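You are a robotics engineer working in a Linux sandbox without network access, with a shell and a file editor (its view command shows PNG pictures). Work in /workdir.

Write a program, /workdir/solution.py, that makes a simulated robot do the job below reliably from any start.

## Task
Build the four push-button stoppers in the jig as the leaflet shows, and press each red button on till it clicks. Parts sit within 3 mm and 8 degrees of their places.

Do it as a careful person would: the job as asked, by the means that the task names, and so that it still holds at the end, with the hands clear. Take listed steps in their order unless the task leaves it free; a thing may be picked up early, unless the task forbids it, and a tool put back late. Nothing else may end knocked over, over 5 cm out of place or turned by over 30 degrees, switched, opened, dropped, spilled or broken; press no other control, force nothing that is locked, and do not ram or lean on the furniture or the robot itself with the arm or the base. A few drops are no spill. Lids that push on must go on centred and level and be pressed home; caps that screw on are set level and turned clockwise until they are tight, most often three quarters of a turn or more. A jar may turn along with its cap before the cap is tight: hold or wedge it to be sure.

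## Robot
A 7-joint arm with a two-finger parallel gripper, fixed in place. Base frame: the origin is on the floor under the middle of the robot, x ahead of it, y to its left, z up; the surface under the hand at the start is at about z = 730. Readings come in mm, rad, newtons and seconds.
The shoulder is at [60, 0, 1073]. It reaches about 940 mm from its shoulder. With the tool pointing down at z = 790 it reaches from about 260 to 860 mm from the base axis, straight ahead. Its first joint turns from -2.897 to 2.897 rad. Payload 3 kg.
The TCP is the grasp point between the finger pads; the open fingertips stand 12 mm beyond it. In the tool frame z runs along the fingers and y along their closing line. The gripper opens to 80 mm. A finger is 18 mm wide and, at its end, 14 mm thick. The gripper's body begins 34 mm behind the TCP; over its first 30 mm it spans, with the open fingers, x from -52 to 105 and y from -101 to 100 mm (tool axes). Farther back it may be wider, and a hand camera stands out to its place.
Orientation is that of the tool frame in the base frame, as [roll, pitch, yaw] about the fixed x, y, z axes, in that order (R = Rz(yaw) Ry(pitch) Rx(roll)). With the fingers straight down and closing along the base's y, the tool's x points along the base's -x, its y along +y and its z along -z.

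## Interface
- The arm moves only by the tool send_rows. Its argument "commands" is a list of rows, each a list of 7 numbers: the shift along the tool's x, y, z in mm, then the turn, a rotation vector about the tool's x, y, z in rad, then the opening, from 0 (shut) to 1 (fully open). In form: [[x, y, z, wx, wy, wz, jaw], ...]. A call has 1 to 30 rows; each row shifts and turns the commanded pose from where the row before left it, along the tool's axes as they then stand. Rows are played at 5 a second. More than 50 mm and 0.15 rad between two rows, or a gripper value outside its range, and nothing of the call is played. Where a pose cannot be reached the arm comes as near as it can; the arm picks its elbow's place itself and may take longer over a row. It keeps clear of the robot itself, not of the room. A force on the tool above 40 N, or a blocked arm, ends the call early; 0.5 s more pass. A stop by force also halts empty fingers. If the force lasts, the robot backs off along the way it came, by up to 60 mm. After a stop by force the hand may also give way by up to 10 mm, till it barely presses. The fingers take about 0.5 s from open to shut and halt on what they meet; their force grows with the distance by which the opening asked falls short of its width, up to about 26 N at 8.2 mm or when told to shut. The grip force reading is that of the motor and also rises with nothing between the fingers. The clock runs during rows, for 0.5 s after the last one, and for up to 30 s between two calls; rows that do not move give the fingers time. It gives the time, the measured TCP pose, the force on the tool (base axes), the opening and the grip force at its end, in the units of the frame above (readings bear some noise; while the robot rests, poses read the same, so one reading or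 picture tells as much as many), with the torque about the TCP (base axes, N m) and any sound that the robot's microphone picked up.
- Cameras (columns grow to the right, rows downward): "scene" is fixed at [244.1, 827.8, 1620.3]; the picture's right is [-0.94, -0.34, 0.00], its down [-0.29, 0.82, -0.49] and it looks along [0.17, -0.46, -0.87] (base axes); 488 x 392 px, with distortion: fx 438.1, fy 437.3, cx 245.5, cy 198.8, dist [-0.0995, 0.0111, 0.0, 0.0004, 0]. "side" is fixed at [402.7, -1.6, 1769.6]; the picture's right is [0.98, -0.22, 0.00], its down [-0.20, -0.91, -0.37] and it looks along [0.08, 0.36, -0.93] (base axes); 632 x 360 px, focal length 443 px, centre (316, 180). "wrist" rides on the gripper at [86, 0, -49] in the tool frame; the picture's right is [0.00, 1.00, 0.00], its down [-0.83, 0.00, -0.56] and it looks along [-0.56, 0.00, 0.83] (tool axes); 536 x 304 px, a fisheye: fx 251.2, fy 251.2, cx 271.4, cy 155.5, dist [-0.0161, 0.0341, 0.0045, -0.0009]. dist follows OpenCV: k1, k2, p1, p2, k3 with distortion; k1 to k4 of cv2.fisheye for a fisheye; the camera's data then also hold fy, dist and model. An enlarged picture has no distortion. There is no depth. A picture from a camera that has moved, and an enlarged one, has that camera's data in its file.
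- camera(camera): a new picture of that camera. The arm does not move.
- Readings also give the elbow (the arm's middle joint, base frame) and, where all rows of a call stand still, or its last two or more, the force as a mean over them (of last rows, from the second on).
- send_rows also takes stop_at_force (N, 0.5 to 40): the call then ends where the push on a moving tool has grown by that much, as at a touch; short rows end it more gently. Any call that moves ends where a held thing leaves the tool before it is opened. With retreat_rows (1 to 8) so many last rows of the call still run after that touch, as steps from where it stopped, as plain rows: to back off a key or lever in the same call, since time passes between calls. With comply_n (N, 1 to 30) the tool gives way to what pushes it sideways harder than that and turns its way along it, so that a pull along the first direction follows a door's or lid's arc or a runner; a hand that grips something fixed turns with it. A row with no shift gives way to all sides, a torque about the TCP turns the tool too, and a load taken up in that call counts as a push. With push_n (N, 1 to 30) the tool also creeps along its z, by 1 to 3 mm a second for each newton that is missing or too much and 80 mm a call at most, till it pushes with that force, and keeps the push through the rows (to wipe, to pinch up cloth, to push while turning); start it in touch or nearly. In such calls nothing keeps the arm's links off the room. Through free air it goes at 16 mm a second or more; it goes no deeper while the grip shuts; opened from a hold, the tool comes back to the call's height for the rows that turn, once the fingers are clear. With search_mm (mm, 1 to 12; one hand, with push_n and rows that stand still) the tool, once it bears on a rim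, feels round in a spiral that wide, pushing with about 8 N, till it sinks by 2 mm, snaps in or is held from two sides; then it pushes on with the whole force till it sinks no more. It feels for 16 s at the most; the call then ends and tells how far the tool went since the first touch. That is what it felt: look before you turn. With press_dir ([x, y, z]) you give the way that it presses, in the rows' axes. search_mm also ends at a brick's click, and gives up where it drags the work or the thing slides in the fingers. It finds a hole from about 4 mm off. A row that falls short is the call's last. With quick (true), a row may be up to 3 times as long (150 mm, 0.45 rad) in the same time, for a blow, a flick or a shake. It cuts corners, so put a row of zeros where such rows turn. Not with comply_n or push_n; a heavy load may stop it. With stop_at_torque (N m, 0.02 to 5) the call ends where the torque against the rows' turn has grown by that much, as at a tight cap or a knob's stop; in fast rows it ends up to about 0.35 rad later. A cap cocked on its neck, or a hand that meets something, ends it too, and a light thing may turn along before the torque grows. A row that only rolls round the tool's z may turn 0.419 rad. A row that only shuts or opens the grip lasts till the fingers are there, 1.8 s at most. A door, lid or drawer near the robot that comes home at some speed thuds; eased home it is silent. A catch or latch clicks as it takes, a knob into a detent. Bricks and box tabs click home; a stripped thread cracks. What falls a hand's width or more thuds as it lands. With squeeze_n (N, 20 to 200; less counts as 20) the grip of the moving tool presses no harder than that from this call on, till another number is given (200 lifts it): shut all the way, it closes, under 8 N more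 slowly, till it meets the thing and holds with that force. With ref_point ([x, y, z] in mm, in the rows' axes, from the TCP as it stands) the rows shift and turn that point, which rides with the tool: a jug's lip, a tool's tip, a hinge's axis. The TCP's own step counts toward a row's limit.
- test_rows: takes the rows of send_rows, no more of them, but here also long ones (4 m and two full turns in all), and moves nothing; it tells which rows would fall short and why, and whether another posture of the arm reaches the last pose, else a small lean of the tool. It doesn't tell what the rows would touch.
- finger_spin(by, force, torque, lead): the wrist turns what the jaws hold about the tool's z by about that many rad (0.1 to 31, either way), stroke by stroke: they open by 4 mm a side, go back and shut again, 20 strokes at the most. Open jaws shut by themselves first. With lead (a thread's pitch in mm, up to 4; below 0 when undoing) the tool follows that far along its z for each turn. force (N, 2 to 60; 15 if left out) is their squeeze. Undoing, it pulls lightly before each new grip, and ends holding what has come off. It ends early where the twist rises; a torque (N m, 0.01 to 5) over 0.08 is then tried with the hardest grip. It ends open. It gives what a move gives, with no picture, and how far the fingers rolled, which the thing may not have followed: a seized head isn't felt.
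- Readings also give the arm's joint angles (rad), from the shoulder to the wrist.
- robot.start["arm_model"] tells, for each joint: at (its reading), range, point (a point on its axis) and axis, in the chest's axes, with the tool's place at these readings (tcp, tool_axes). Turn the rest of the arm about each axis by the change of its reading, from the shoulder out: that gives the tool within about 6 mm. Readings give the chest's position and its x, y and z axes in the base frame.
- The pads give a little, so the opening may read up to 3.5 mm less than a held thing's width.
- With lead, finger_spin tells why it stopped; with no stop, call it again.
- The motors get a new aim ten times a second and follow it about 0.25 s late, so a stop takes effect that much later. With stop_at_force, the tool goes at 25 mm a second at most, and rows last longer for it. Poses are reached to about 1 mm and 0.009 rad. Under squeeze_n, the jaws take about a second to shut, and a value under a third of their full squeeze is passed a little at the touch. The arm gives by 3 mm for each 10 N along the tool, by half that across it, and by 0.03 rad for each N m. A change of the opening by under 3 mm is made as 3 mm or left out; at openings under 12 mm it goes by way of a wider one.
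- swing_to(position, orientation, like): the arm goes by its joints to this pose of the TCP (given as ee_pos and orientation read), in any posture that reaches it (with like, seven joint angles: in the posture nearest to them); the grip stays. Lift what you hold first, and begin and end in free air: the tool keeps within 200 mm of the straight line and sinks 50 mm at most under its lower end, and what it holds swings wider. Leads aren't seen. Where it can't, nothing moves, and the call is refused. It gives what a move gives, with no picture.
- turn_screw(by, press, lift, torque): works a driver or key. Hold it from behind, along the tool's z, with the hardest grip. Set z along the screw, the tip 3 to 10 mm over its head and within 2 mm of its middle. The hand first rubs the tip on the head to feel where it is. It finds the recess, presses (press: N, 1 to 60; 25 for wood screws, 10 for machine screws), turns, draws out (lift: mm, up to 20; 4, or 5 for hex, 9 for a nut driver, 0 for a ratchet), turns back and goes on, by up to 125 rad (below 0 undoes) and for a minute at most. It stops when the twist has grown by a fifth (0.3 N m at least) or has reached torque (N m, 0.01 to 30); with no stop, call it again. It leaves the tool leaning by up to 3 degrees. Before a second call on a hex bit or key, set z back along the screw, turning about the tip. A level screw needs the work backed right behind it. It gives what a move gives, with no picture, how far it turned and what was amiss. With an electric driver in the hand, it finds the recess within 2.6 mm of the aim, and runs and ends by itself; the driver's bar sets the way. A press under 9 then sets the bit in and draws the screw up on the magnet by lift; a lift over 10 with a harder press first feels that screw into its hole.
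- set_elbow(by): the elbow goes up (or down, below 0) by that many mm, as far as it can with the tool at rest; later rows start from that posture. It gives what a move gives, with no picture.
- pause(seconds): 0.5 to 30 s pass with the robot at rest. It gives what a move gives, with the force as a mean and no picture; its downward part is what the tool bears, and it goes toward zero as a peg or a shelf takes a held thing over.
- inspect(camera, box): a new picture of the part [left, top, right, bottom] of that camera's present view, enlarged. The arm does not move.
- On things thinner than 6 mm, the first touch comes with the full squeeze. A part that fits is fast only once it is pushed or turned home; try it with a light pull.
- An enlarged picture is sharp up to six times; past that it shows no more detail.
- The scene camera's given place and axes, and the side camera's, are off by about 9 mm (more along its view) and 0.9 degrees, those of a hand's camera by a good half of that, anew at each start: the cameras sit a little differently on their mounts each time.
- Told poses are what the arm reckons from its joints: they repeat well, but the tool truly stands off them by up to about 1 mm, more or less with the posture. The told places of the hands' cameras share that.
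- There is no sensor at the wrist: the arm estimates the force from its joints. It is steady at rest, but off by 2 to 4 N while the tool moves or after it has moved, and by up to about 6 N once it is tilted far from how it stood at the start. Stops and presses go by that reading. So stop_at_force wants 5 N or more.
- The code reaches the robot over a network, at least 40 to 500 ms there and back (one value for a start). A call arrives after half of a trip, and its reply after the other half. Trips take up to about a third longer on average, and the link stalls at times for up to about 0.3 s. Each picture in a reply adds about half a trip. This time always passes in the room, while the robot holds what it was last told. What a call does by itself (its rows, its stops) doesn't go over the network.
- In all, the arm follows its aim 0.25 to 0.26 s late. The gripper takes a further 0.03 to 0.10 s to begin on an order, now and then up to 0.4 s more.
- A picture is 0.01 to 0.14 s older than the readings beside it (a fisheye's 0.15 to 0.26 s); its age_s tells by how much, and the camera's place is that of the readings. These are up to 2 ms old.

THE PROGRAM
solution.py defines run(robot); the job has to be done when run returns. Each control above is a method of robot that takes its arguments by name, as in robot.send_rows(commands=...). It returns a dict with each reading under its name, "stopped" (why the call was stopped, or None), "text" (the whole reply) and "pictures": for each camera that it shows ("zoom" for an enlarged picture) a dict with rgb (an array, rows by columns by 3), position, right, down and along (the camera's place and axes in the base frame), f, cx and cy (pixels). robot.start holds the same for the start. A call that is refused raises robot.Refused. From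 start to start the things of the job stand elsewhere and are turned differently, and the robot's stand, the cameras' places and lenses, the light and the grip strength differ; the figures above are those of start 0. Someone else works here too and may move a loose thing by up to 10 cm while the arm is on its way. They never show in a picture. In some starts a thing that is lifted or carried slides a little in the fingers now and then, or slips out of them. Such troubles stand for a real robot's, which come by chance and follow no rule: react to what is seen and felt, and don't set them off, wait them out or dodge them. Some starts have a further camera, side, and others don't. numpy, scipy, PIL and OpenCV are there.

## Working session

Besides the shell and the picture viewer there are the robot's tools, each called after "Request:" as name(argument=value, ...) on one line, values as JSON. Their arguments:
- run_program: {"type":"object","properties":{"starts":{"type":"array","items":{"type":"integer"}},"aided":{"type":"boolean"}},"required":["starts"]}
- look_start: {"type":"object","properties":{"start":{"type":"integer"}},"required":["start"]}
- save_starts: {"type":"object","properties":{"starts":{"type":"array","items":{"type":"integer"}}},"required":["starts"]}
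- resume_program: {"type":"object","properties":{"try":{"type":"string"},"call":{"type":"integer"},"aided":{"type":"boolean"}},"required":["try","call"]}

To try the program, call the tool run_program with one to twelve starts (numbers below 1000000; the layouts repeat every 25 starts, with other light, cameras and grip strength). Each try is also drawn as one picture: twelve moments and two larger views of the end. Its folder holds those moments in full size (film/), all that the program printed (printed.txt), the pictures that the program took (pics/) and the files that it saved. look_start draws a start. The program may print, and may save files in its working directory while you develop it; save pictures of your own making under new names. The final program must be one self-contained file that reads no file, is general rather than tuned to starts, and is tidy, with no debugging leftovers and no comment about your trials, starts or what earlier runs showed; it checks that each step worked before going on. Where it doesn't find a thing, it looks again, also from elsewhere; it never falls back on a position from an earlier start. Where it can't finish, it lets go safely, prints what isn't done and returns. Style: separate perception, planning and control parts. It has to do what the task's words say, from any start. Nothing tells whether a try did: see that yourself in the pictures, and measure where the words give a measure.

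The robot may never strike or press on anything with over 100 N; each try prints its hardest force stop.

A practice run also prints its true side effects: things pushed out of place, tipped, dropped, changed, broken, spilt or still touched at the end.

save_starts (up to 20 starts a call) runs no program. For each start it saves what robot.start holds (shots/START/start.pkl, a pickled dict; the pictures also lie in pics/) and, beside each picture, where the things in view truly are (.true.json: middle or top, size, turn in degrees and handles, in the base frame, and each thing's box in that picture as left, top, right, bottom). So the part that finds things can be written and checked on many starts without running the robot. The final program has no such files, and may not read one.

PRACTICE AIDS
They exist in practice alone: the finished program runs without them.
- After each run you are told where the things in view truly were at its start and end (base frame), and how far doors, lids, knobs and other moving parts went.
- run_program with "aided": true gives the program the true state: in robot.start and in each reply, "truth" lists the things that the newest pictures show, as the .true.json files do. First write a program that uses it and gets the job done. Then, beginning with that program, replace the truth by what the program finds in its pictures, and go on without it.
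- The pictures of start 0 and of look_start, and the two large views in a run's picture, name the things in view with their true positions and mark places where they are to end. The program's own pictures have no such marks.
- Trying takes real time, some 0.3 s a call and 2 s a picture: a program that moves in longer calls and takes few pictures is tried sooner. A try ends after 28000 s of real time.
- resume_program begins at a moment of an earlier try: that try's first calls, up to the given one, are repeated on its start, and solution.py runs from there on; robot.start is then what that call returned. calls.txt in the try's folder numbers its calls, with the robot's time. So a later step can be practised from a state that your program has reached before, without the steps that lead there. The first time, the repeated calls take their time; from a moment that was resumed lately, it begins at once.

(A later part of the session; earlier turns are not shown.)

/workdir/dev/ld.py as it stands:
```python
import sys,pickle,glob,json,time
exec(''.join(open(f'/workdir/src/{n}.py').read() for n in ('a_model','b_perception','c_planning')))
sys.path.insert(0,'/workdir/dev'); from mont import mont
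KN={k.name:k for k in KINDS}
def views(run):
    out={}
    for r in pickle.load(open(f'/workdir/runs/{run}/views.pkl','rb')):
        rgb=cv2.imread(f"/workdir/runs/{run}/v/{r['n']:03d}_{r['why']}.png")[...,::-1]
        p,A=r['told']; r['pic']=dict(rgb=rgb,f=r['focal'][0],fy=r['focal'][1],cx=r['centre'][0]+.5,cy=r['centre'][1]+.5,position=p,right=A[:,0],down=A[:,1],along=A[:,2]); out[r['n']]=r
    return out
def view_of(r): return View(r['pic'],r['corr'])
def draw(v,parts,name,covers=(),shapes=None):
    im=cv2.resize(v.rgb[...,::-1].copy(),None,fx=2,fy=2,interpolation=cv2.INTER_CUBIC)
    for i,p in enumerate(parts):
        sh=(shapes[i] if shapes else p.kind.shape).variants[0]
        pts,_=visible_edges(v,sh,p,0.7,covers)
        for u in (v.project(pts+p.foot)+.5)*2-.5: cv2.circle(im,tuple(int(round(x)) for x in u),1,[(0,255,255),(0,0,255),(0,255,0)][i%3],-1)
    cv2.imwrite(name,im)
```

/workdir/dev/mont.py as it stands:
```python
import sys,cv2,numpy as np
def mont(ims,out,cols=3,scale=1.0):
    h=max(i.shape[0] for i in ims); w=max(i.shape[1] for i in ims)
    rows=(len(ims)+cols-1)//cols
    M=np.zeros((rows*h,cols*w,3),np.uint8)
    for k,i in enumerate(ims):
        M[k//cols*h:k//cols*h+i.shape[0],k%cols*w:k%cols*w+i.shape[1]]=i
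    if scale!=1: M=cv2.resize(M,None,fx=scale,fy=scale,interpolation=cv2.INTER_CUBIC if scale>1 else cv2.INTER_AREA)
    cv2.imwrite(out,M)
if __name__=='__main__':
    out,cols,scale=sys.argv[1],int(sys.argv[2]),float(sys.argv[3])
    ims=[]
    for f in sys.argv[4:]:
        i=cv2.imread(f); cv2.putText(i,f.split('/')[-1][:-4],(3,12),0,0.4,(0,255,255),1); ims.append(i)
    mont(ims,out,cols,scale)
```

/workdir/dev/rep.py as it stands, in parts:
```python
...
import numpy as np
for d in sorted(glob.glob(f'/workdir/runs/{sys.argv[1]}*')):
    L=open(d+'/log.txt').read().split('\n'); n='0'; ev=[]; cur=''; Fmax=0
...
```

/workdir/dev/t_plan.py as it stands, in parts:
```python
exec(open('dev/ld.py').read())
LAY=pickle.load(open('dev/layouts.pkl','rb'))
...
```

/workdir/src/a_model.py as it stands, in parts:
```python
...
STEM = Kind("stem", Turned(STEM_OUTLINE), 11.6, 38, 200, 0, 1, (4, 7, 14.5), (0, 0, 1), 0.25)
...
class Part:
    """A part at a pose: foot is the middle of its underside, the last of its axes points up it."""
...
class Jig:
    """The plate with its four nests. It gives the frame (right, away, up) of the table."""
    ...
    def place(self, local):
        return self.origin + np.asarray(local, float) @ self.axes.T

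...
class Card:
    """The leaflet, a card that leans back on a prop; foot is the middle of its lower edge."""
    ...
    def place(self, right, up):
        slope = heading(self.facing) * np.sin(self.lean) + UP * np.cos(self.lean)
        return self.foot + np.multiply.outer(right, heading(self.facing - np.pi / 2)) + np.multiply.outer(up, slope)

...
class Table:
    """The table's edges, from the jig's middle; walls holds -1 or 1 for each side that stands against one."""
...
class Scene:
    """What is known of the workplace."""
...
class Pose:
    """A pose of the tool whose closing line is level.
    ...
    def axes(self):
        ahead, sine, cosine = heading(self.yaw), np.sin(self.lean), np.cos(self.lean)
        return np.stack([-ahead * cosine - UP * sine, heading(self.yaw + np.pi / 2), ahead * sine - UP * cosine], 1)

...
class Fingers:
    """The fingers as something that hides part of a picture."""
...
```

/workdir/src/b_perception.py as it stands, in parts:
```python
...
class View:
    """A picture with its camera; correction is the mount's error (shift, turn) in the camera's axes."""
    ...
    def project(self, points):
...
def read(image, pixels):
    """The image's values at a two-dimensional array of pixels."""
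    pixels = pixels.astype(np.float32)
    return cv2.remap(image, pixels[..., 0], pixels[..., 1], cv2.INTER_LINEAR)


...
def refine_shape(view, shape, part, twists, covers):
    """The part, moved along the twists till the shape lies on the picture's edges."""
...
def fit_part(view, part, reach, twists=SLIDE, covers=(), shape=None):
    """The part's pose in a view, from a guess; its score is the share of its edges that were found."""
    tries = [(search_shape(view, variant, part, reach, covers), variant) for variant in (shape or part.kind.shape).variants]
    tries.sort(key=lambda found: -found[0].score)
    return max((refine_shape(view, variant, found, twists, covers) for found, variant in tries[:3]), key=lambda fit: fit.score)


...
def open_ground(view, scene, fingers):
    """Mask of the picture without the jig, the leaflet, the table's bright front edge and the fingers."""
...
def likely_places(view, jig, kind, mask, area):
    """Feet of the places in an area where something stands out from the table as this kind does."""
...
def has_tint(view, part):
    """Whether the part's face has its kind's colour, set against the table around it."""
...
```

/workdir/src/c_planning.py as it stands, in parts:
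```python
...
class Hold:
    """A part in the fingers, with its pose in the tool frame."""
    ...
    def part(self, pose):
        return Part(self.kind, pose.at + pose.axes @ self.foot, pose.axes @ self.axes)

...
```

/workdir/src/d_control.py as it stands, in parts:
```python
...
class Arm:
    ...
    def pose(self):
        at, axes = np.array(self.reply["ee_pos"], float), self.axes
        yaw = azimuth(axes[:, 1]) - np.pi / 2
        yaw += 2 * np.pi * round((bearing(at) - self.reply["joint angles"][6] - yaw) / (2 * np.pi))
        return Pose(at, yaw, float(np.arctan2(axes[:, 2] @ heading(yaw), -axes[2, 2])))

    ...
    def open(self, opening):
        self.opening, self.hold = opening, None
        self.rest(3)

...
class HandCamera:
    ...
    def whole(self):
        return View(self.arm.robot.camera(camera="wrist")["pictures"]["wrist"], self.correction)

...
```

```bash
cd /workdir; show(){ awk -v a="#$2 " -v b="#$3 " 'index($0,a){p=1} p{print} index($0,b){exit}' runs/$1/log.txt | sed 's/; the commanded pose.*//; s/ \[[0-9.]*, [0-9.]*, [0-9.]*\]$//' | grep -v "^ *[<>] \(look_over\|sight\|travel\)" | cut -c1-${4:-170}; }; declare -f show > dev/show.sh; show 015_start1 178 189; echo; show 015_start10 339 349; echo;  show 015_start10 424 433; grep "< look_over" runs/015_start6/log.txt | head -8 | grep -o "<stem[^>]*>"
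python3 - <<'E'
import re,glob,numpy as np,collections
D=collections.defaultdict(list)
for f in glob.glob('runs/015*/log.txt'):
    why=''
    for l in open(f):
        s=l.strip()
        m=re.match(r'> (sight|check_hold|confirm)',s)
        if m: why=m[1]; k=0
        m=re.match(r'fit <([a-z ]+) \[.*? s([\d.]+)> moved (\[[^\]]*\]) (tip)? ?(TRUE(\[[^\]]*\]))?',s)
        if m:
            k+=1
            if why=='check_hold' and k>1: continue
            D[why,m[1]+(m[4] or '')].append((float(m[2]),np.linalg.norm(eval(m[3])),np.linalg.norm(eval(m[6])[:2]) if m[6] else np.nan,eval(m[6])[2] if m[6] else np.nan))
for k in sorted(D):
    a=np.array(D[k]); print(k,len(a),'score',np.percentile(a[:,0],[0,10,50]).round(2),'moved',np.percentile(a[:,1],[50,90,100]).round(1),'err',np.nanpercentile(a[:,2],[50,100]).round(1),'dz',np.nanpercentile(a[:,3],[0,100]).round(1))
E
```

```text
     #178 t297.2 n14 {'stop_at_force': 9} [467.0, 642.4, 749.4] F [0.3, -0.8, 1.5] w 48.0 0.0
     #179 t298.4 n2  [467.3, 641.7, 746.8] F [0.1, -0.6, 0.3] w 48.0 0.0
     #180 t301.1 n6 {'squeeze_n': 20} [467.2, 641.8, 747.0] F [0.0, -0.4, 0.4] w 27.0 15.8
     #181 t303.0 n5  [466.4, 641.6, 814.9] F [-1.3, 1.5, 1.6] w 27.0 16.3
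    < take True
    > put_down []
      #182 t305.8 n10  [271.1, 621.0, 813.4] F [0.5, 0.6, 0.0] w 27.0 15.1
     #183 t307.2 n4  [271.4, 622.3, 767.2] F [-0.4, 0.4, -0.5] w 10.0 0.0 stopped in row 4: the held thing left the tool
    ! put_down Dropped('the seal left the fingers')
   ! fetch Dropped('the seal left the fingers')
   #184 t308.7 n3  [271.9, 622.2, 835.7] F [0.0, -0.2, 0.1] w 0.0 17.1
   > look_round [[271.4, 622.3, 767.2]]
     #185 t313.1 n18  [210.9, 562.3, 959.8] F [0.2, -1.8, 0.7] w 80.0 0.2
     #186 inspect
   > fetch [seal, D]
    > take [<G <seal [274.5, 620.8, 730.3] ax s0.81> <P [274.5, 620.8, 744.0] y46 l0> o48 r23.3>]
      #187 t316.9 n6  [275.6, 620.2, 810.2] F [-0.2, 0.1, 1.1] w 47.0 0.0
       #188 inspect
      fit <seal [274.7, 620.6, 730.3] ax s0.76> moved [0.23, -0.13, 0.0]  TRUE[0.3, -0.6, -0.8]
     #189 t318.8 n2  [274.5, 620.9, 810.1] F [-0.1, -0.5, -0.1] w 47.0 0.1

     #339 t509.8 n2  [221.0, 542.9, 745.7] F [-0.2, -1.1, 1.2] w 34.0 0.0
     #340 t512.2 n6 {'squeeze_n': 20} [221.1, 542.9, 745.8] F [-0.2, -1.1, 1.0] w 15.4 19.7
     #341 t513.8 n5  [221.4, 542.8, 814.4] F [0.6, -0.7, 0.5] w 15.4 20.3
    < take True
   > insert [D]
     #342 t516.5 n23  [364.3, 458.9, 834.7] F [-0.9, 0.4, 1.5] w 0.0 0.1 stopped in row 9: the held thing left the tool
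    ! travel Dropped('the spring left the fingers')
   ! insert Dropped('the spring left the fingers')
   #343 t517.5 n2  [364.3, 459.0, 836.4] F [-0.8, 0.3, 1.0] w 0.0 0.0
   > look_round [[364.3, 458.9, 834.7]]
     #344 t519.0 n4  [364.6, 458.3, 961.6] F [-0.4, 1.0, 0.2] w 79.6 0.0
     #345 inspect
   > fetch [spring, D]
    > take [<G <spring [328.8, 477.6, 731.5] ax s0.70> <P [328.8, 477.6, 746.0] y46 l0> o34 r23.1>]
      #346 t521.3 n5  [328.3, 477.5, 811.5] F [0.6, 0.2, 0.6] w 33.4 0.0
       #347 inspect
      fit <spring [329.6, 478.8, 731.5] ax s0.84> moved [0.82, 1.22, 0.0]  TRUE[-0.6, -0.8, -1.3]
     #348 t523.0 n2  [330.0, 478.4, 811.5] F [0.4, 0.1, 0.5] w 33.4 0.1
     #349 t526.4 n14 {'stop_at_force': 9} [329.9, 479.1, 747.9] F [-0.9, -0.2, 1.7] w 33.4 0.0

     #424 t650.6 n2  [612.6, 414.7, 749.3] F [-0.1, 0.1, 1.2] w 52.0 0.0
     #425 t652.6 n6 {'squeeze_n': 200} [612.6, 414.6, 749.3] F [-0.2, 0.0, 1.0] w 32.9 23.9
     #426 t654.2 n5  [612.6, 415.5, 817.4] F [-0.3, 0.7, -1.6] w 32.9 24.0
    < take True
    > put_down []
      #427 t656.5 n9  [736.5, 308.3, 816.7] F [-0.2, -0.1, -1.2] w 0.0 17.8 stopped in row 9: the held thing left the tool
     ! travel Dropped('the button left the fingers')
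    ! put_down Dropped('the button left the fingers')
   ! fetch Dropped('the button left the fingers')
   #428 t657.5 n2  [736.8, 308.1, 836.5] F [0.9, 1.3, -0.8] w 0.0 17.7
   > look_round [[736.5, 308.3, 816.7]]
     #429 t659.1 n5  [674.4, 245.1, 962.1] F [0.2, 0.6, 0.9] w 80.0 0.0
     #430 inspect
   > fetch [button, D]
    > take [<G <button [734.5, 299.5, 731.5] ax s0.82> <P [734.5, 299.5, 749.0] y49 l0> o52 r26.8>]
      #431 t661.4 n6  [734.2, 300.0, 811.2] F [-0.3, -0.4, 0.6] w 52.0 0.0
       #432 inspect
      fit <button [736.1, 299.3, 731.5] ax s0.94> moved [1.56, -0.14, 0.0]  
     #433 t662.8 n2  [736.6, 298.9, 811.7] F [-0.4, 0.0, 0.2] w 52.0 0.1
<stem [299.0, 612.1, 730.2] ax s0.89>
<stem [305.3, 533.5, 730.2] ax s0.85>
<stem [298.6, 612.1, 730.2] ax s0.86>
<stem [305.1, 533.5, 730.2] ax s0.84>
<stem [305.1, 533.9, 730.2] ax s0.89>
<stem [581.7, 400.7, 730.2] ax s0.89>
<stem [305.1, 534.0, 730.2] ax s0.88>
<stem [582.2, 401.3, 730.2] ax s0.90>
('check_hold', 'black body') 12 score [0.43 0.48 0.63] moved [1.  1.8 2.5] err [1.1 3.7] dz [-1.1  1.9]
('check_hold', 'cream body') 12 score [0.46 0.5  0.62] moved [0.8 1.2 1.8] err [1.1 2.2] dz [-2.1  0.6]
('check_hold', 'seal') 25 score [0.35 0.49 0.59] moved [1.  1.9 2.7] err [1.4 3.5] dz [-2.2  1.4]
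('check_hold', 'spring') 24 score [0.46 0.48 0.55] moved [0.6 1.6 2.3] err [0.8 1.4] dz [-2.   0.6]
('check_hold', 'stem') 24 score [0.59 0.61 0.72] moved [0.7 1.4 1.8] err [0.8 2.4] dz [-2.   0.7]
('confirm', 'black body') 12 score [0.59 0.69 0.72] moved [0.6 1.2 1.2] err [0.8 1.9] dz [-1.5  0.1]
('confirm', 'cream body') 12 score [0.49 0.64 0.7 ] moved [0.5 0.7 1.2] err [0.8 2.2] dz [-1.5  0.1]
('confirm', 'seal') 24 score [0.77 0.78 0.82] moved [0.9 1.3 1.5] err [0.7 1.9] dz [-1.   0.6]
('confirm', 'spring') 24 score [0.62 0.66 0.68] moved [0.6 1.1 1.3] err [0.6 1.4] dz [-1.3  0.3]
('confirm', 'stem') 24 score [0.66 0.68 0.74] moved [0.4 0.7 1. ] err [0.6 1.7] dz [-1.5  0.1]
('confirm', 'stemtip') 96 score [0.48 0.55 0.61] moved [0.4 0.8 1.1] err [0.7 1.8] dz [-1.5  0.1]
('sight', 'black body') 16 score [0.68 0.74 0.76] moved [0.6 1.9 2.4] err [1.1 2. ] dz [-1.5  0.1]
('sight', 'cream body') 12 score [0.7  0.76 0.8 ] moved [0.6 1.  1. ] err [0.8 1.7] dz [-1.5  0.1]
('sight', 'seal') 26 score [0.65 0.75 0.77] moved [0.5 0.8 1.5] err [0.7 1.8] dz [-2.  -0.4]
('sight', 'spring') 27 score [0.75 0.81 0.87] moved [0.9 2.7 5.8] err [0.9 2.5] dz [-1.3  0.3]
('sight', 'stem') 24 score [0.79 0.79 0.83] moved [0.5 0.8 0.9] err [0.8 1.6] dz [-1.5  0.1]
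```

```bash
cd /workdir; python3 - <<'E'
import re,glob,numpy as np
for f in sorted(glob.glob('runs/015*/log.txt')):
    L=[l.strip() for l in open(f)]; out=[]
    for i,s in enumerate(L):
        if s.startswith('> check_hold'):
            n=L[i+1].split()[0]; fits=[]
            for t in L[i+2:i+8]:
                m=re.match(r'fit <([a-z ]+) \[.*?\] ax(\S*.*?) s([\d.]+)> moved (\[[^\]]*\]) (tip)? ?(TRUE(\[[^\]]*\]))?',t)
                if not m: break
                fits.append((m[1],m[2],float(m[3]),np.array(eval(m[4])),np.array(eval(m[7])) if m[7] else None))
            k,ax,sc,mv,tr=fits[0]
            if np.linalg.norm(mv)>1.5 or sc<0.47:
                b=max(fits[1:],key=lambda x:x[2])
                print(f[9:16],n,k,sc,mv.round(1),'true-exp',None if tr is None else (tr+mv).round(1),'| full',b[2],b[1],b[3].round(1))
E
```

```text
start0/ #123 seal 0.71 [1.4 0.8 0. ] true-exp [ 0.5 -1.   0.6] | full 0.71  [1.3 0.7 0. ]
start0/ #225 black body 0.47 [1.2 2.2 0. ] true-exp [-0.5 -1.1  1.9] | full 0.59  [0.9 1.5 0.4]
start0/ #243 black body 0.56 [1.2 0.9 0. ] true-exp [ 0.1 -0.7  0.1] | full 0.7  [ 0.4 -0.1  0.5]
start0/ #261 cream body 0.59 [1.  1.5 0. ] true-exp [0.  0.6 0.2] | full 0.67  [0.5 0.9 0.4]Traceback (most recent call last):
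  File "<stdin>", line 11, in <module>
IndexError: list index out of range
```

```bash
cd /workdir; cat > dev/t_hold.py <<'E'
exec(open('dev/ld.py').read())
import collections
for run in sorted(glob.glob(f'runs/{sys.argv[1]}*')):
    V=views(run[5:]); out=collections.defaultdict(list)
    for n,r in V.items():
        if r['why']!='check_hold': continue
        v=view_of(r); pose=Pose(**{k:r['pose'][k] for k in('at','yaw','lean')}); h=Hold(KN[r['hold'][0]],*r['hold'][1:]); e=h.part(pose); F=Fingers(pose,r['width'])
        tool=pose.axes; q=e.kind.squash; pr=replace(e,axes=tool@np.diag([1+.6*q,1-q,1])@tool.T@e.axes)
        tw=np.vstack([np.eye(6)[:3],np.r_[0,0,0,tool[:,1]/15]])
        p=fit_part(v,pr,3,tw,[F])
        for _ in range(3): p=max((refine_shape(v,s,p,tw,[F]) for s in p.kind.shape.variants),key=lambda f:f.score)
        d=(p.foot-e.foot)@tool; ax=p.axes[:,2]@tool
        out[e.kind.name.split()[-1]].append(f"{n}({d[0]:.1f},{d[1]+h.foot[1]:.1f},{d[2]:.1f},{np.degrees(ax[0]):.0f}°,{p.score:.2f})")
    print(run)
    for k in out: print('  ',k,*out[k])
E
python3 dev/t_hold.py 015
```

```text
runs/015_start0
   stem 52(-0.3,-0.2,-0.0,0°,0.79) 70(0.1,-0.4,-0.2,-0°,0.69) 86(0.1,0.1,0.1,-0°,0.70) 105(-0.4,-0.3,-0.0,0°,0.78)
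   seal 123(-1.4,-0.4,-0.0,-0°,0.72) 140(-0.8,-0.2,-0.1,-0°,0.64) 157(-1.0,-0.3,0.8,-0°,0.85) 188(-0.7,-0.1,-0.0,-0°,0.86)
   body 207(0.5,-0.0,-0.2,-0°,0.68) 225(0.6,-0.2,-1.3,0°,0.76) 243(0.1,-0.3,-0.6,-0°,0.75) 261(-1.0,-0.2,-0.4,-0°,0.67)
   spring 277(0.5,-0.1,-0.4,1°,0.64) 296(0.7,-0.5,-0.3,0°,0.61) 314(1.2,-0.2,-0.8,0°,0.61) 334(2.4,-0.4,-1.2,-0°,0.61)
   button 350(-0.1,-0.1,-0.0,0°,0.86) 372(-0.1,-0.0,-0.8,0°,0.88) 392(0.4,-0.2,-0.7,0°,0.86) 423(-0.6,0.0,-0.2,-0°,0.87)
runs/015_start1
   stem 54(-0.1,-0.2,-0.2,0°,0.71) 73(0.5,0.2,-0.2,-1°,0.75) 92(0.6,0.6,-0.5,-0°,0.71) 112(-0.0,0.2,0.1,0°,0.78)
   seal 130(-0.5,0.3,-0.2,-0°,0.76) 146(-1.3,0.1,0.5,-1°,0.88) 165(-1.1,0.1,-0.3,-1°,0.78) 195(-1.2,0.2,0.9,-0°,0.79) 199(1.8,-0.6,-1.1,-1°,0.46)
   body 216(0.1,-0.1,0.2,0°,0.66) 234(0.7,0.3,-0.2,-0°,0.70) 252(-0.3,-0.2,-0.4,-0°,0.79) 272(0.2,0.3,-0.6,-0°,0.74)
   spring 290(2.3,0.0,-1.1,-1°,0.63) 305(0.1,-0.2,0.1,1°,0.59) 323(1.7,-0.3,-0.8,-0°,0.65) 353(1.6,0.2,-0.4,0°,0.61)
   button 374(0.2,-0.1,0.7,0°,0.88) 396(-0.2,-0.1,-0.1,0°,0.86) 414(-0.5,0.1,-0.1,-0°,0.88) 433(0.4,-0.4,-0.4,0°,0.84)
runs/015_start10
   stem 52(0.2,-0.6,-0.8,-0°,0.65) 74(0.7,-0.3,-0.3,-1°,0.71) 93(0.4,-0.4,-0.3,-0°,0.69) 112(-0.8,-0.0,-1.0,-0°,0.70)
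   seal 130(-1.3,-0.3,0.2,-0°,0.59) 149(-1.8,-0.3,-0.6,0°,0.65) 169(0.1,-0.3,0.2,-2°,0.50) 187(-1.1,-0.4,0.2,-0°,0.79)
   body 203(0.0,-0.1,-0.2,0°,0.73) 222(0.8,-0.3,-0.8,0°,0.77) 255(1.1,-0.2,-0.4,-0°,0.77) 272(-0.8,-0.2,0.0,0°,0.64)
   spring 290(1.1,-0.1,-0.7,1°,0.57) 307(2.6,-0.0,-1.0,-1°,0.59) 325(2.7,-0.2,-0.5,0°,0.60) 354(1.4,-0.1,-0.6,0°,0.62)
   button 369(-0.8,-0.1,0.1,1°,0.85) 389(-1.2,-0.5,-0.1,-0°,0.83) 409(-0.3,-0.4,0.0,0°,0.85) 439(-0.1,-0.2,-0.3,0°,0.84)
runs/015_start2
   stem 52(0.1,0.6,-0.1,-0°,0.72) 68(0.0,1.1,-0.5,-0°,0.76) 84(-0.7,0.6,-0.0,-0°,0.78) 104(0.3,0.8,0.2,-1°,0.76)
   seal 122(-1.5,0.7,0.2,-0°,0.77) 141(-1.3,0.8,-0.0,-0°,0.83) 160(-1.9,0.7,1.1,-1°,0.88) 180(-1.1,0.7,0.7,-0°,0.81)
   body 199(0.8,0.6,-0.0,0°,0.73) 217(0.1,0.8,0.2,-0°,0.70) 235(0.1,0.6,0.1,0°,0.80) 250(0.1,0.9,0.3,-0°,0.74)
   spring 268(0.5,0.6,-0.8,1°,0.62) 286(3.6,0.5,-1.2,-1°,0.67) 303(0.8,0.7,-0.2,0°,0.62) 323(1.5,0.5,-1.0,0°,0.62)
   button 341(-0.8,0.6,0.1,0°,0.88) 359(-0.0,0.4,-0.4,-0°,0.69) 381(-0.4,0.7,-0.7,0°,0.89) 400(-0.5,0.7,-0.3,1°,0.92)
runs/015_start4
   stem 52(-0.0,0.6,-0.7,-1°,0.64) 75(0.9,0.3,-0.3,-1°,0.75) 91(0.2,0.1,0.1,-1°,0.73) 110(0.7,0.7,0.3,-1°,0.77)
   seal 128(-1.2,0.2,-0.4,-0°,0.81) 148(-1.2,0.1,0.7,0°,0.72) 164(-1.3,0.3,0.1,0°,0.73) 180(-0.9,0.5,-1.1,-0°,0.61)
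   body 196(1.1,-0.1,-0.7,-0°,0.71) 214(0.6,0.2,-0.5,-0°,0.80) 244(0.3,0.6,0.1,-0°,0.82) 263(-0.2,0.2,-0.5,-0°,0.73)
   spring 282(1.6,0.3,-1.1,0°,0.59) 297(3.0,0.3,-0.5,0°,0.54) 315(1.1,0.3,-0.5,0°,0.66) 345(1.3,0.2,-0.9,-0°,0.62)
   button 360(-0.5,0.3,-0.4,0°,0.87) 379(0.2,0.3,-0.1,0°,0.86) 398(0.5,0.2,-0.6,-0°,0.91) 430(0.2,-0.0,-0.2,0°,0.84)
runs/015_start6
   stem 52(0.2,0.5,-0.2,-1°,0.68) 70(0.3,0.9,-0.5,-1°,0.68) 90(0.5,0.3,0.6,-1°,0.71) 121(0.4,1.1,-0.1,-1°,0.74)
   seal 139(-1.2,0.6,0.4,-0°,0.73) 157(-0.9,0.8,0.3,-0°,0.90) 178(-1.1,0.5,0.3,-0°,0.79) 196(-0.5,0.9,0.7,-0°,0.94)
   body 214(0.2,0.8,-0.1,-0°,0.72) 247(-0.3,1.2,-0.1,-0°,0.67) 279(0.2,0.8,0.3,-0°,0.78) 297(-0.2,0.7,0.1,-0°,0.62)
   spring 314(2.5,0.7,-1.2,-1°,0.64) 332(0.0,0.3,0.3,1°,0.61) 347(0.5,0.7,-0.1,-0°,0.63) 364(0.9,0.7,-1.0,1°,0.60)
   button 383(0.1,0.4,-0.3,0°,0.84) 402(0.1,0.6,0.0,0°,0.84) 418(0.0,0.5,-0.6,0°,0.84) 452(-0.4,0.6,-0.4,0°,0.87)
```

```bash
cd /workdir; . dev/show.sh; show 015_start1 194 206 150; cat > /tmp/a.py <<'E'
exec(open('dev/ld.py').read())
V=views('015_start6')
def scene_in(r):
    s=r['scene']; sc=Scene(Jig(*s['jig']),Table(**s['table']),Card(*s['card']),[Part(KN[k],f,a,c) for k,f,a,c in s['loose']])
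    for n,(ax,ps) in zip(sc.jig.nests,s['nests']): n.axis=ax; n.parts=[Part(KN[k],f,a,c) for k,f,a,c in ps]
    return sc
open('dev/ld.py','a').write('''def scene_in(r):
    s=r['scene']; sc=Scene(Jig(*s['jig']),Table(**s['table']),Card(*s['card']),[Part(KN[k],f,a,c) for k,f,a,c in s['loose']])
    for n,(ax,ps) in zip(sc.jig.nests,s['nests']): n.axis=ax; n.parts=[Part(KN[k],f,a,c) for k,f,a,c in ps]
    return sc
def pose_in(r): return Pose(**{k:r['pose'][k] for k in('at','yaw','lean')})
''')
for n in [n for n in V if V[n]['why']=='look_over'][:2]:
    r=V[n]; v=view_of(r); sc=scene_in(r); p=Part(STEM,np.array([191,483,730.])); F=Fingers(Pose(**{k:r['pose'][k] for k in('at','yaw','lean')}),80)
    f=fit_part(v,p,12); print(n,v.project(p.foot),f.score,has_tint(v,f),[ (x-p.foot).round() for x in likely_places(v,sc.jig,STEM,open_ground(v,sc,F),sc.table.area)])
    draw(v,[f],f'/tmp/d{n}.png')
E
python3 /tmp/a.py; python3 dev/mont.py /tmp/m1.png 2 0.5 /tmp/d2?.png /tmp/d3?.png
```

```text
     #194 t333.7 n22  [490.9, 284.9, 819.1] F [0.4, 0.1, 0.4] w 27.0 16.6
    > check_hold []
     #195 inspect
     fit <seal [490.9, 284.9, 805.3] ax s0.57> moved [0.2, 0.24, 0.0]  TRUE[-0.9, -0.9, 0.2]
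     fit <seal [491.3, 285.5, 804.6] ax s0.79> moved [0.57, 0.87, -0.75]  TRUE[-1.3, -1.6, 0.9]
     fit <seal [491.6, 285.8, 804.3] ax s0.73> moved [0.83, 1.15, 1.94]  TRUE[-1.6, -1.8, 1.2]
     fit <seal [494.4, 289.0, 800.2] ax s0.31> moved [3.61, 4.3, 0.83]  TRUE[-4.4, -5.1, 5.3]
     fit <seal [492.1, 286.4, 796.2] ax s0.29> moved [1.36, 1.76, 0.84]  TRUE[-2.1, -2.4, 9.3]
    < check_hold True
    #196 t335.7 n2  [489.8, 284.5, 813.7] F [0.4, 1.4, 0.7] w 27.0 16.3
    #197 t338.5 n18 {'stop_at_force': 7} [489.9, 285.3, 793.7] F [0.0, 0.8, 0.6] w 29.0 19.7 stopped in row 10: the force on the tool changed by as mu
    #198 t340.0 n3  [488.9, 284.3, 819.4] F [0.7, 0.5, -0.5] w 29.0 19.8
    > check_hold []
     #199 inspect
     fit <seal [489.9, 284.3, 804.9] ax s0.48> moved [0.63, -0.64, 0.0]  TRUE[-2.0, -0.3, 0.6]
     fit <seal [489.3, 283.7, 805.5] ax s0.50> moved [-0.05, -1.22, 0.59]  TRUE[-1.3, 0.3, 0.0]
     fit <seal [492.7, 285.7, 802.9] ax s0.25> moved [3.43, 0.83, 0.98]  TRUE[-4.8, -1.8, 2.6]
     fit <seal [493.4, 291.1, 798.7] ax s0.24> moved [4.06, 6.14, -0.15]  TRUE[-5.4, -7.1, 6.8]
     fit <seal [489.6, 287.6, 794.9] ax s0.20> moved [0.31, 2.73, -0.02]  TRUE[-1.6, -3.6, 10.6]
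    < check_hold True
    #200 t341.9 n2  [489.0, 284.3, 813.8] F [0.2, 0.6, 1.5] w 29.0 19.9
    #201 t343.1 n2  [488.8, 285.1, 813.7] F [0.3, 0.3, 1.3] w 29.0 19.3
    #202 t347.6 n18 {'stop_at_force': 7} [489.3, 285.5, 771.6] F [0.2, 0.3, 2.6] w 29.0 20.0
    #203 t349.1 n3  [489.3, 285.5, 771.7] F [0.2, 0.2, 2.7] w 42.0 0.0
    #204 t350.6 n3  [488.6, 285.2, 831.3] F [0.2, -0.7, 0.6] w 42.0 0.1
   < insert True
   > confirm [D, seal]
    #205 t352.2 n3  [488.6, 285.2, 831.3] F [0.3, -0.7, 0.6] w 70.0 0.0
    #206 inspect
32 [295.1597679  237.25094067] 0.32802547770700635 True [array([ 137., -103.,    0.]), array([-1.,  1.,  0.]), array([ 80., -69.,   0.]), array([108., 129.,   0.]), array([117.,  51.,   0.]), array([-158.,    1.,    0.])]
33 [301.53381928 -60.54742645] 0.0 False [array([108., 129.,   0.]), array([116.,  52.,   0.]), array([ 38., 197.,   0.]), array([ -8., 148.,   0.]), array([-40., 116.,   0.])][ WARN:0@0.009] global loadsave.cpp:275 findDecoder imread_('/tmp/d2?.png'): can't open/read file: check file path/integrity
Traceback (most recent call last):
  File "/workdir/dev/mont.py", line 15, in <module>
    mont(ims,out,cols,scale)
    ~~~~^^^^^^^^^^^^^^^^^^^^
  File "/workdir/dev/mont.py", line 3, in mont
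    h=max(i.shape[0] for i in ims); w=max(i.shape[1] for i in ims)
  File "/workdir/dev/mont.py", line 3, in <genexpr>
    h=max(i.shape[0] for i in ims); w=max(i.shape[1] for i in ims)
          ^^^^^^^
AttributeError: 'NoneType' object has no attribute 'shape'
```

View /tmp/m1.png

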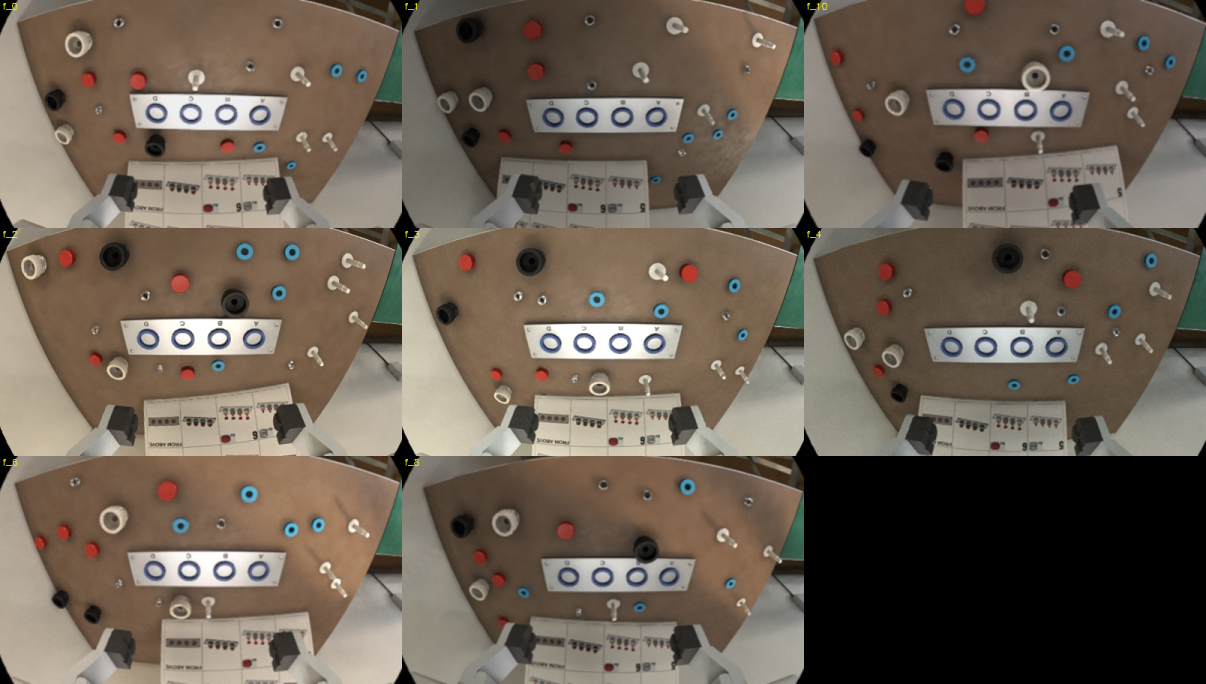

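```bash
cd /workdir; python3 dev/mont.py /tmp/m2.png 1 0.8 /tmp/d32.png
```

```text
(no output)
```

View /tmp/m2.png

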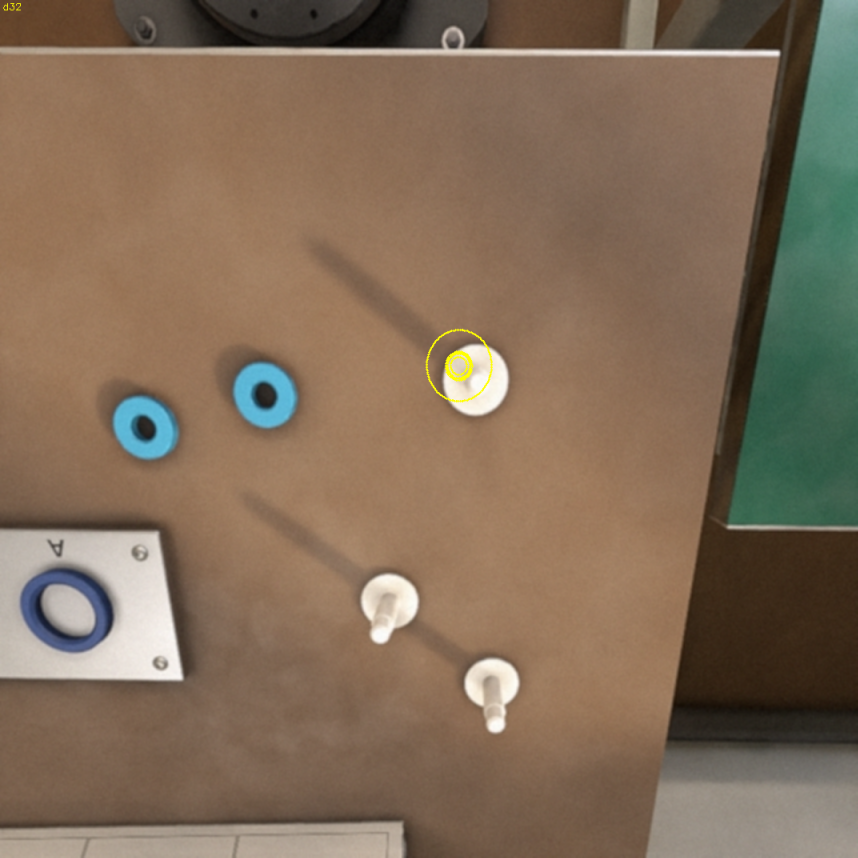

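```bash
cd /workdir; ls runs/015_start6/pics | head -40 | tr '\n' ' '; cat > /tmp/a.py <<'E'
exec(open('dev/ld.py').read())
V=views('015_start6'); r=V[32]; sc=scene_in(r); jig=sc.jig
import os
def pic(f):
    d=json.load(open(f[:-4]+'.json')); d['rgb']=cv2.imread(f)[...,::-1]; return d
vs=[view_of(r)]+[View(pic(f),r['corr']) for f in sorted(glob.glob('runs/015_start6/pics/*wrist.png'))[-1:]]+[View(pickle.load(open(f'shots/6/start.pkl','rb'))['pictures']['scene'])]
ims=[]
for z in (-60,0,60,120):
  for v in vs:
    us,vv=np.meshgrid(np.arange(-900,-400,1.5),np.arange(250,-400,-1.5)); P=jig.place(np.stack([us,vv,us*0+z],-1)); im=read(v.rgb,v.project(P))[...,::-1].copy()
    cv2.line(im,(int((900-466)/1.5),0),(int((900-466)/1.5),500),(0,0,255),1); cv2.putText(im,str(z),(5,20),0,.6,(0,255,255)); ims.append(im)
cv2.imwrite('/tmp/m2.png',cv2.resize(np.vstack([np.hstack(ims[k::3]) for k in range(3)]),None,fx=.7,fy=.7,interpolation=cv2.INTER_AREA))
E
python3 /tmp/a.py
```

```text
000_scene.json 000_scene.png 000_side.json 000_side.png 000_wrist.json 000_wrist.png 001_wrist.json 001_wrist.png 003_wrist.json 003_wrist.png 007_zoom.json 007_zoom.png 011_zoom.json 011_zoom.png 014_zoom.json 014_zoom.png 018_zoom.json 018_zoom.png 022_zoom.json 022_zoom.png 025_zoom.json 025_zoom.png 029_wrist.json 029_wrist.png 032_wrist.json 032_wrist.png 035_zoom.json 035_zoom.png 036_zoom.json 036_zoom.png 038_zoom.json 038_zoom.png 039_zoom.json 039_zoom.png 042_zoom.json 042_zoom.png 043_zoom.json 043_zoom.png 046_zoom.json 046_zoom.png 
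```

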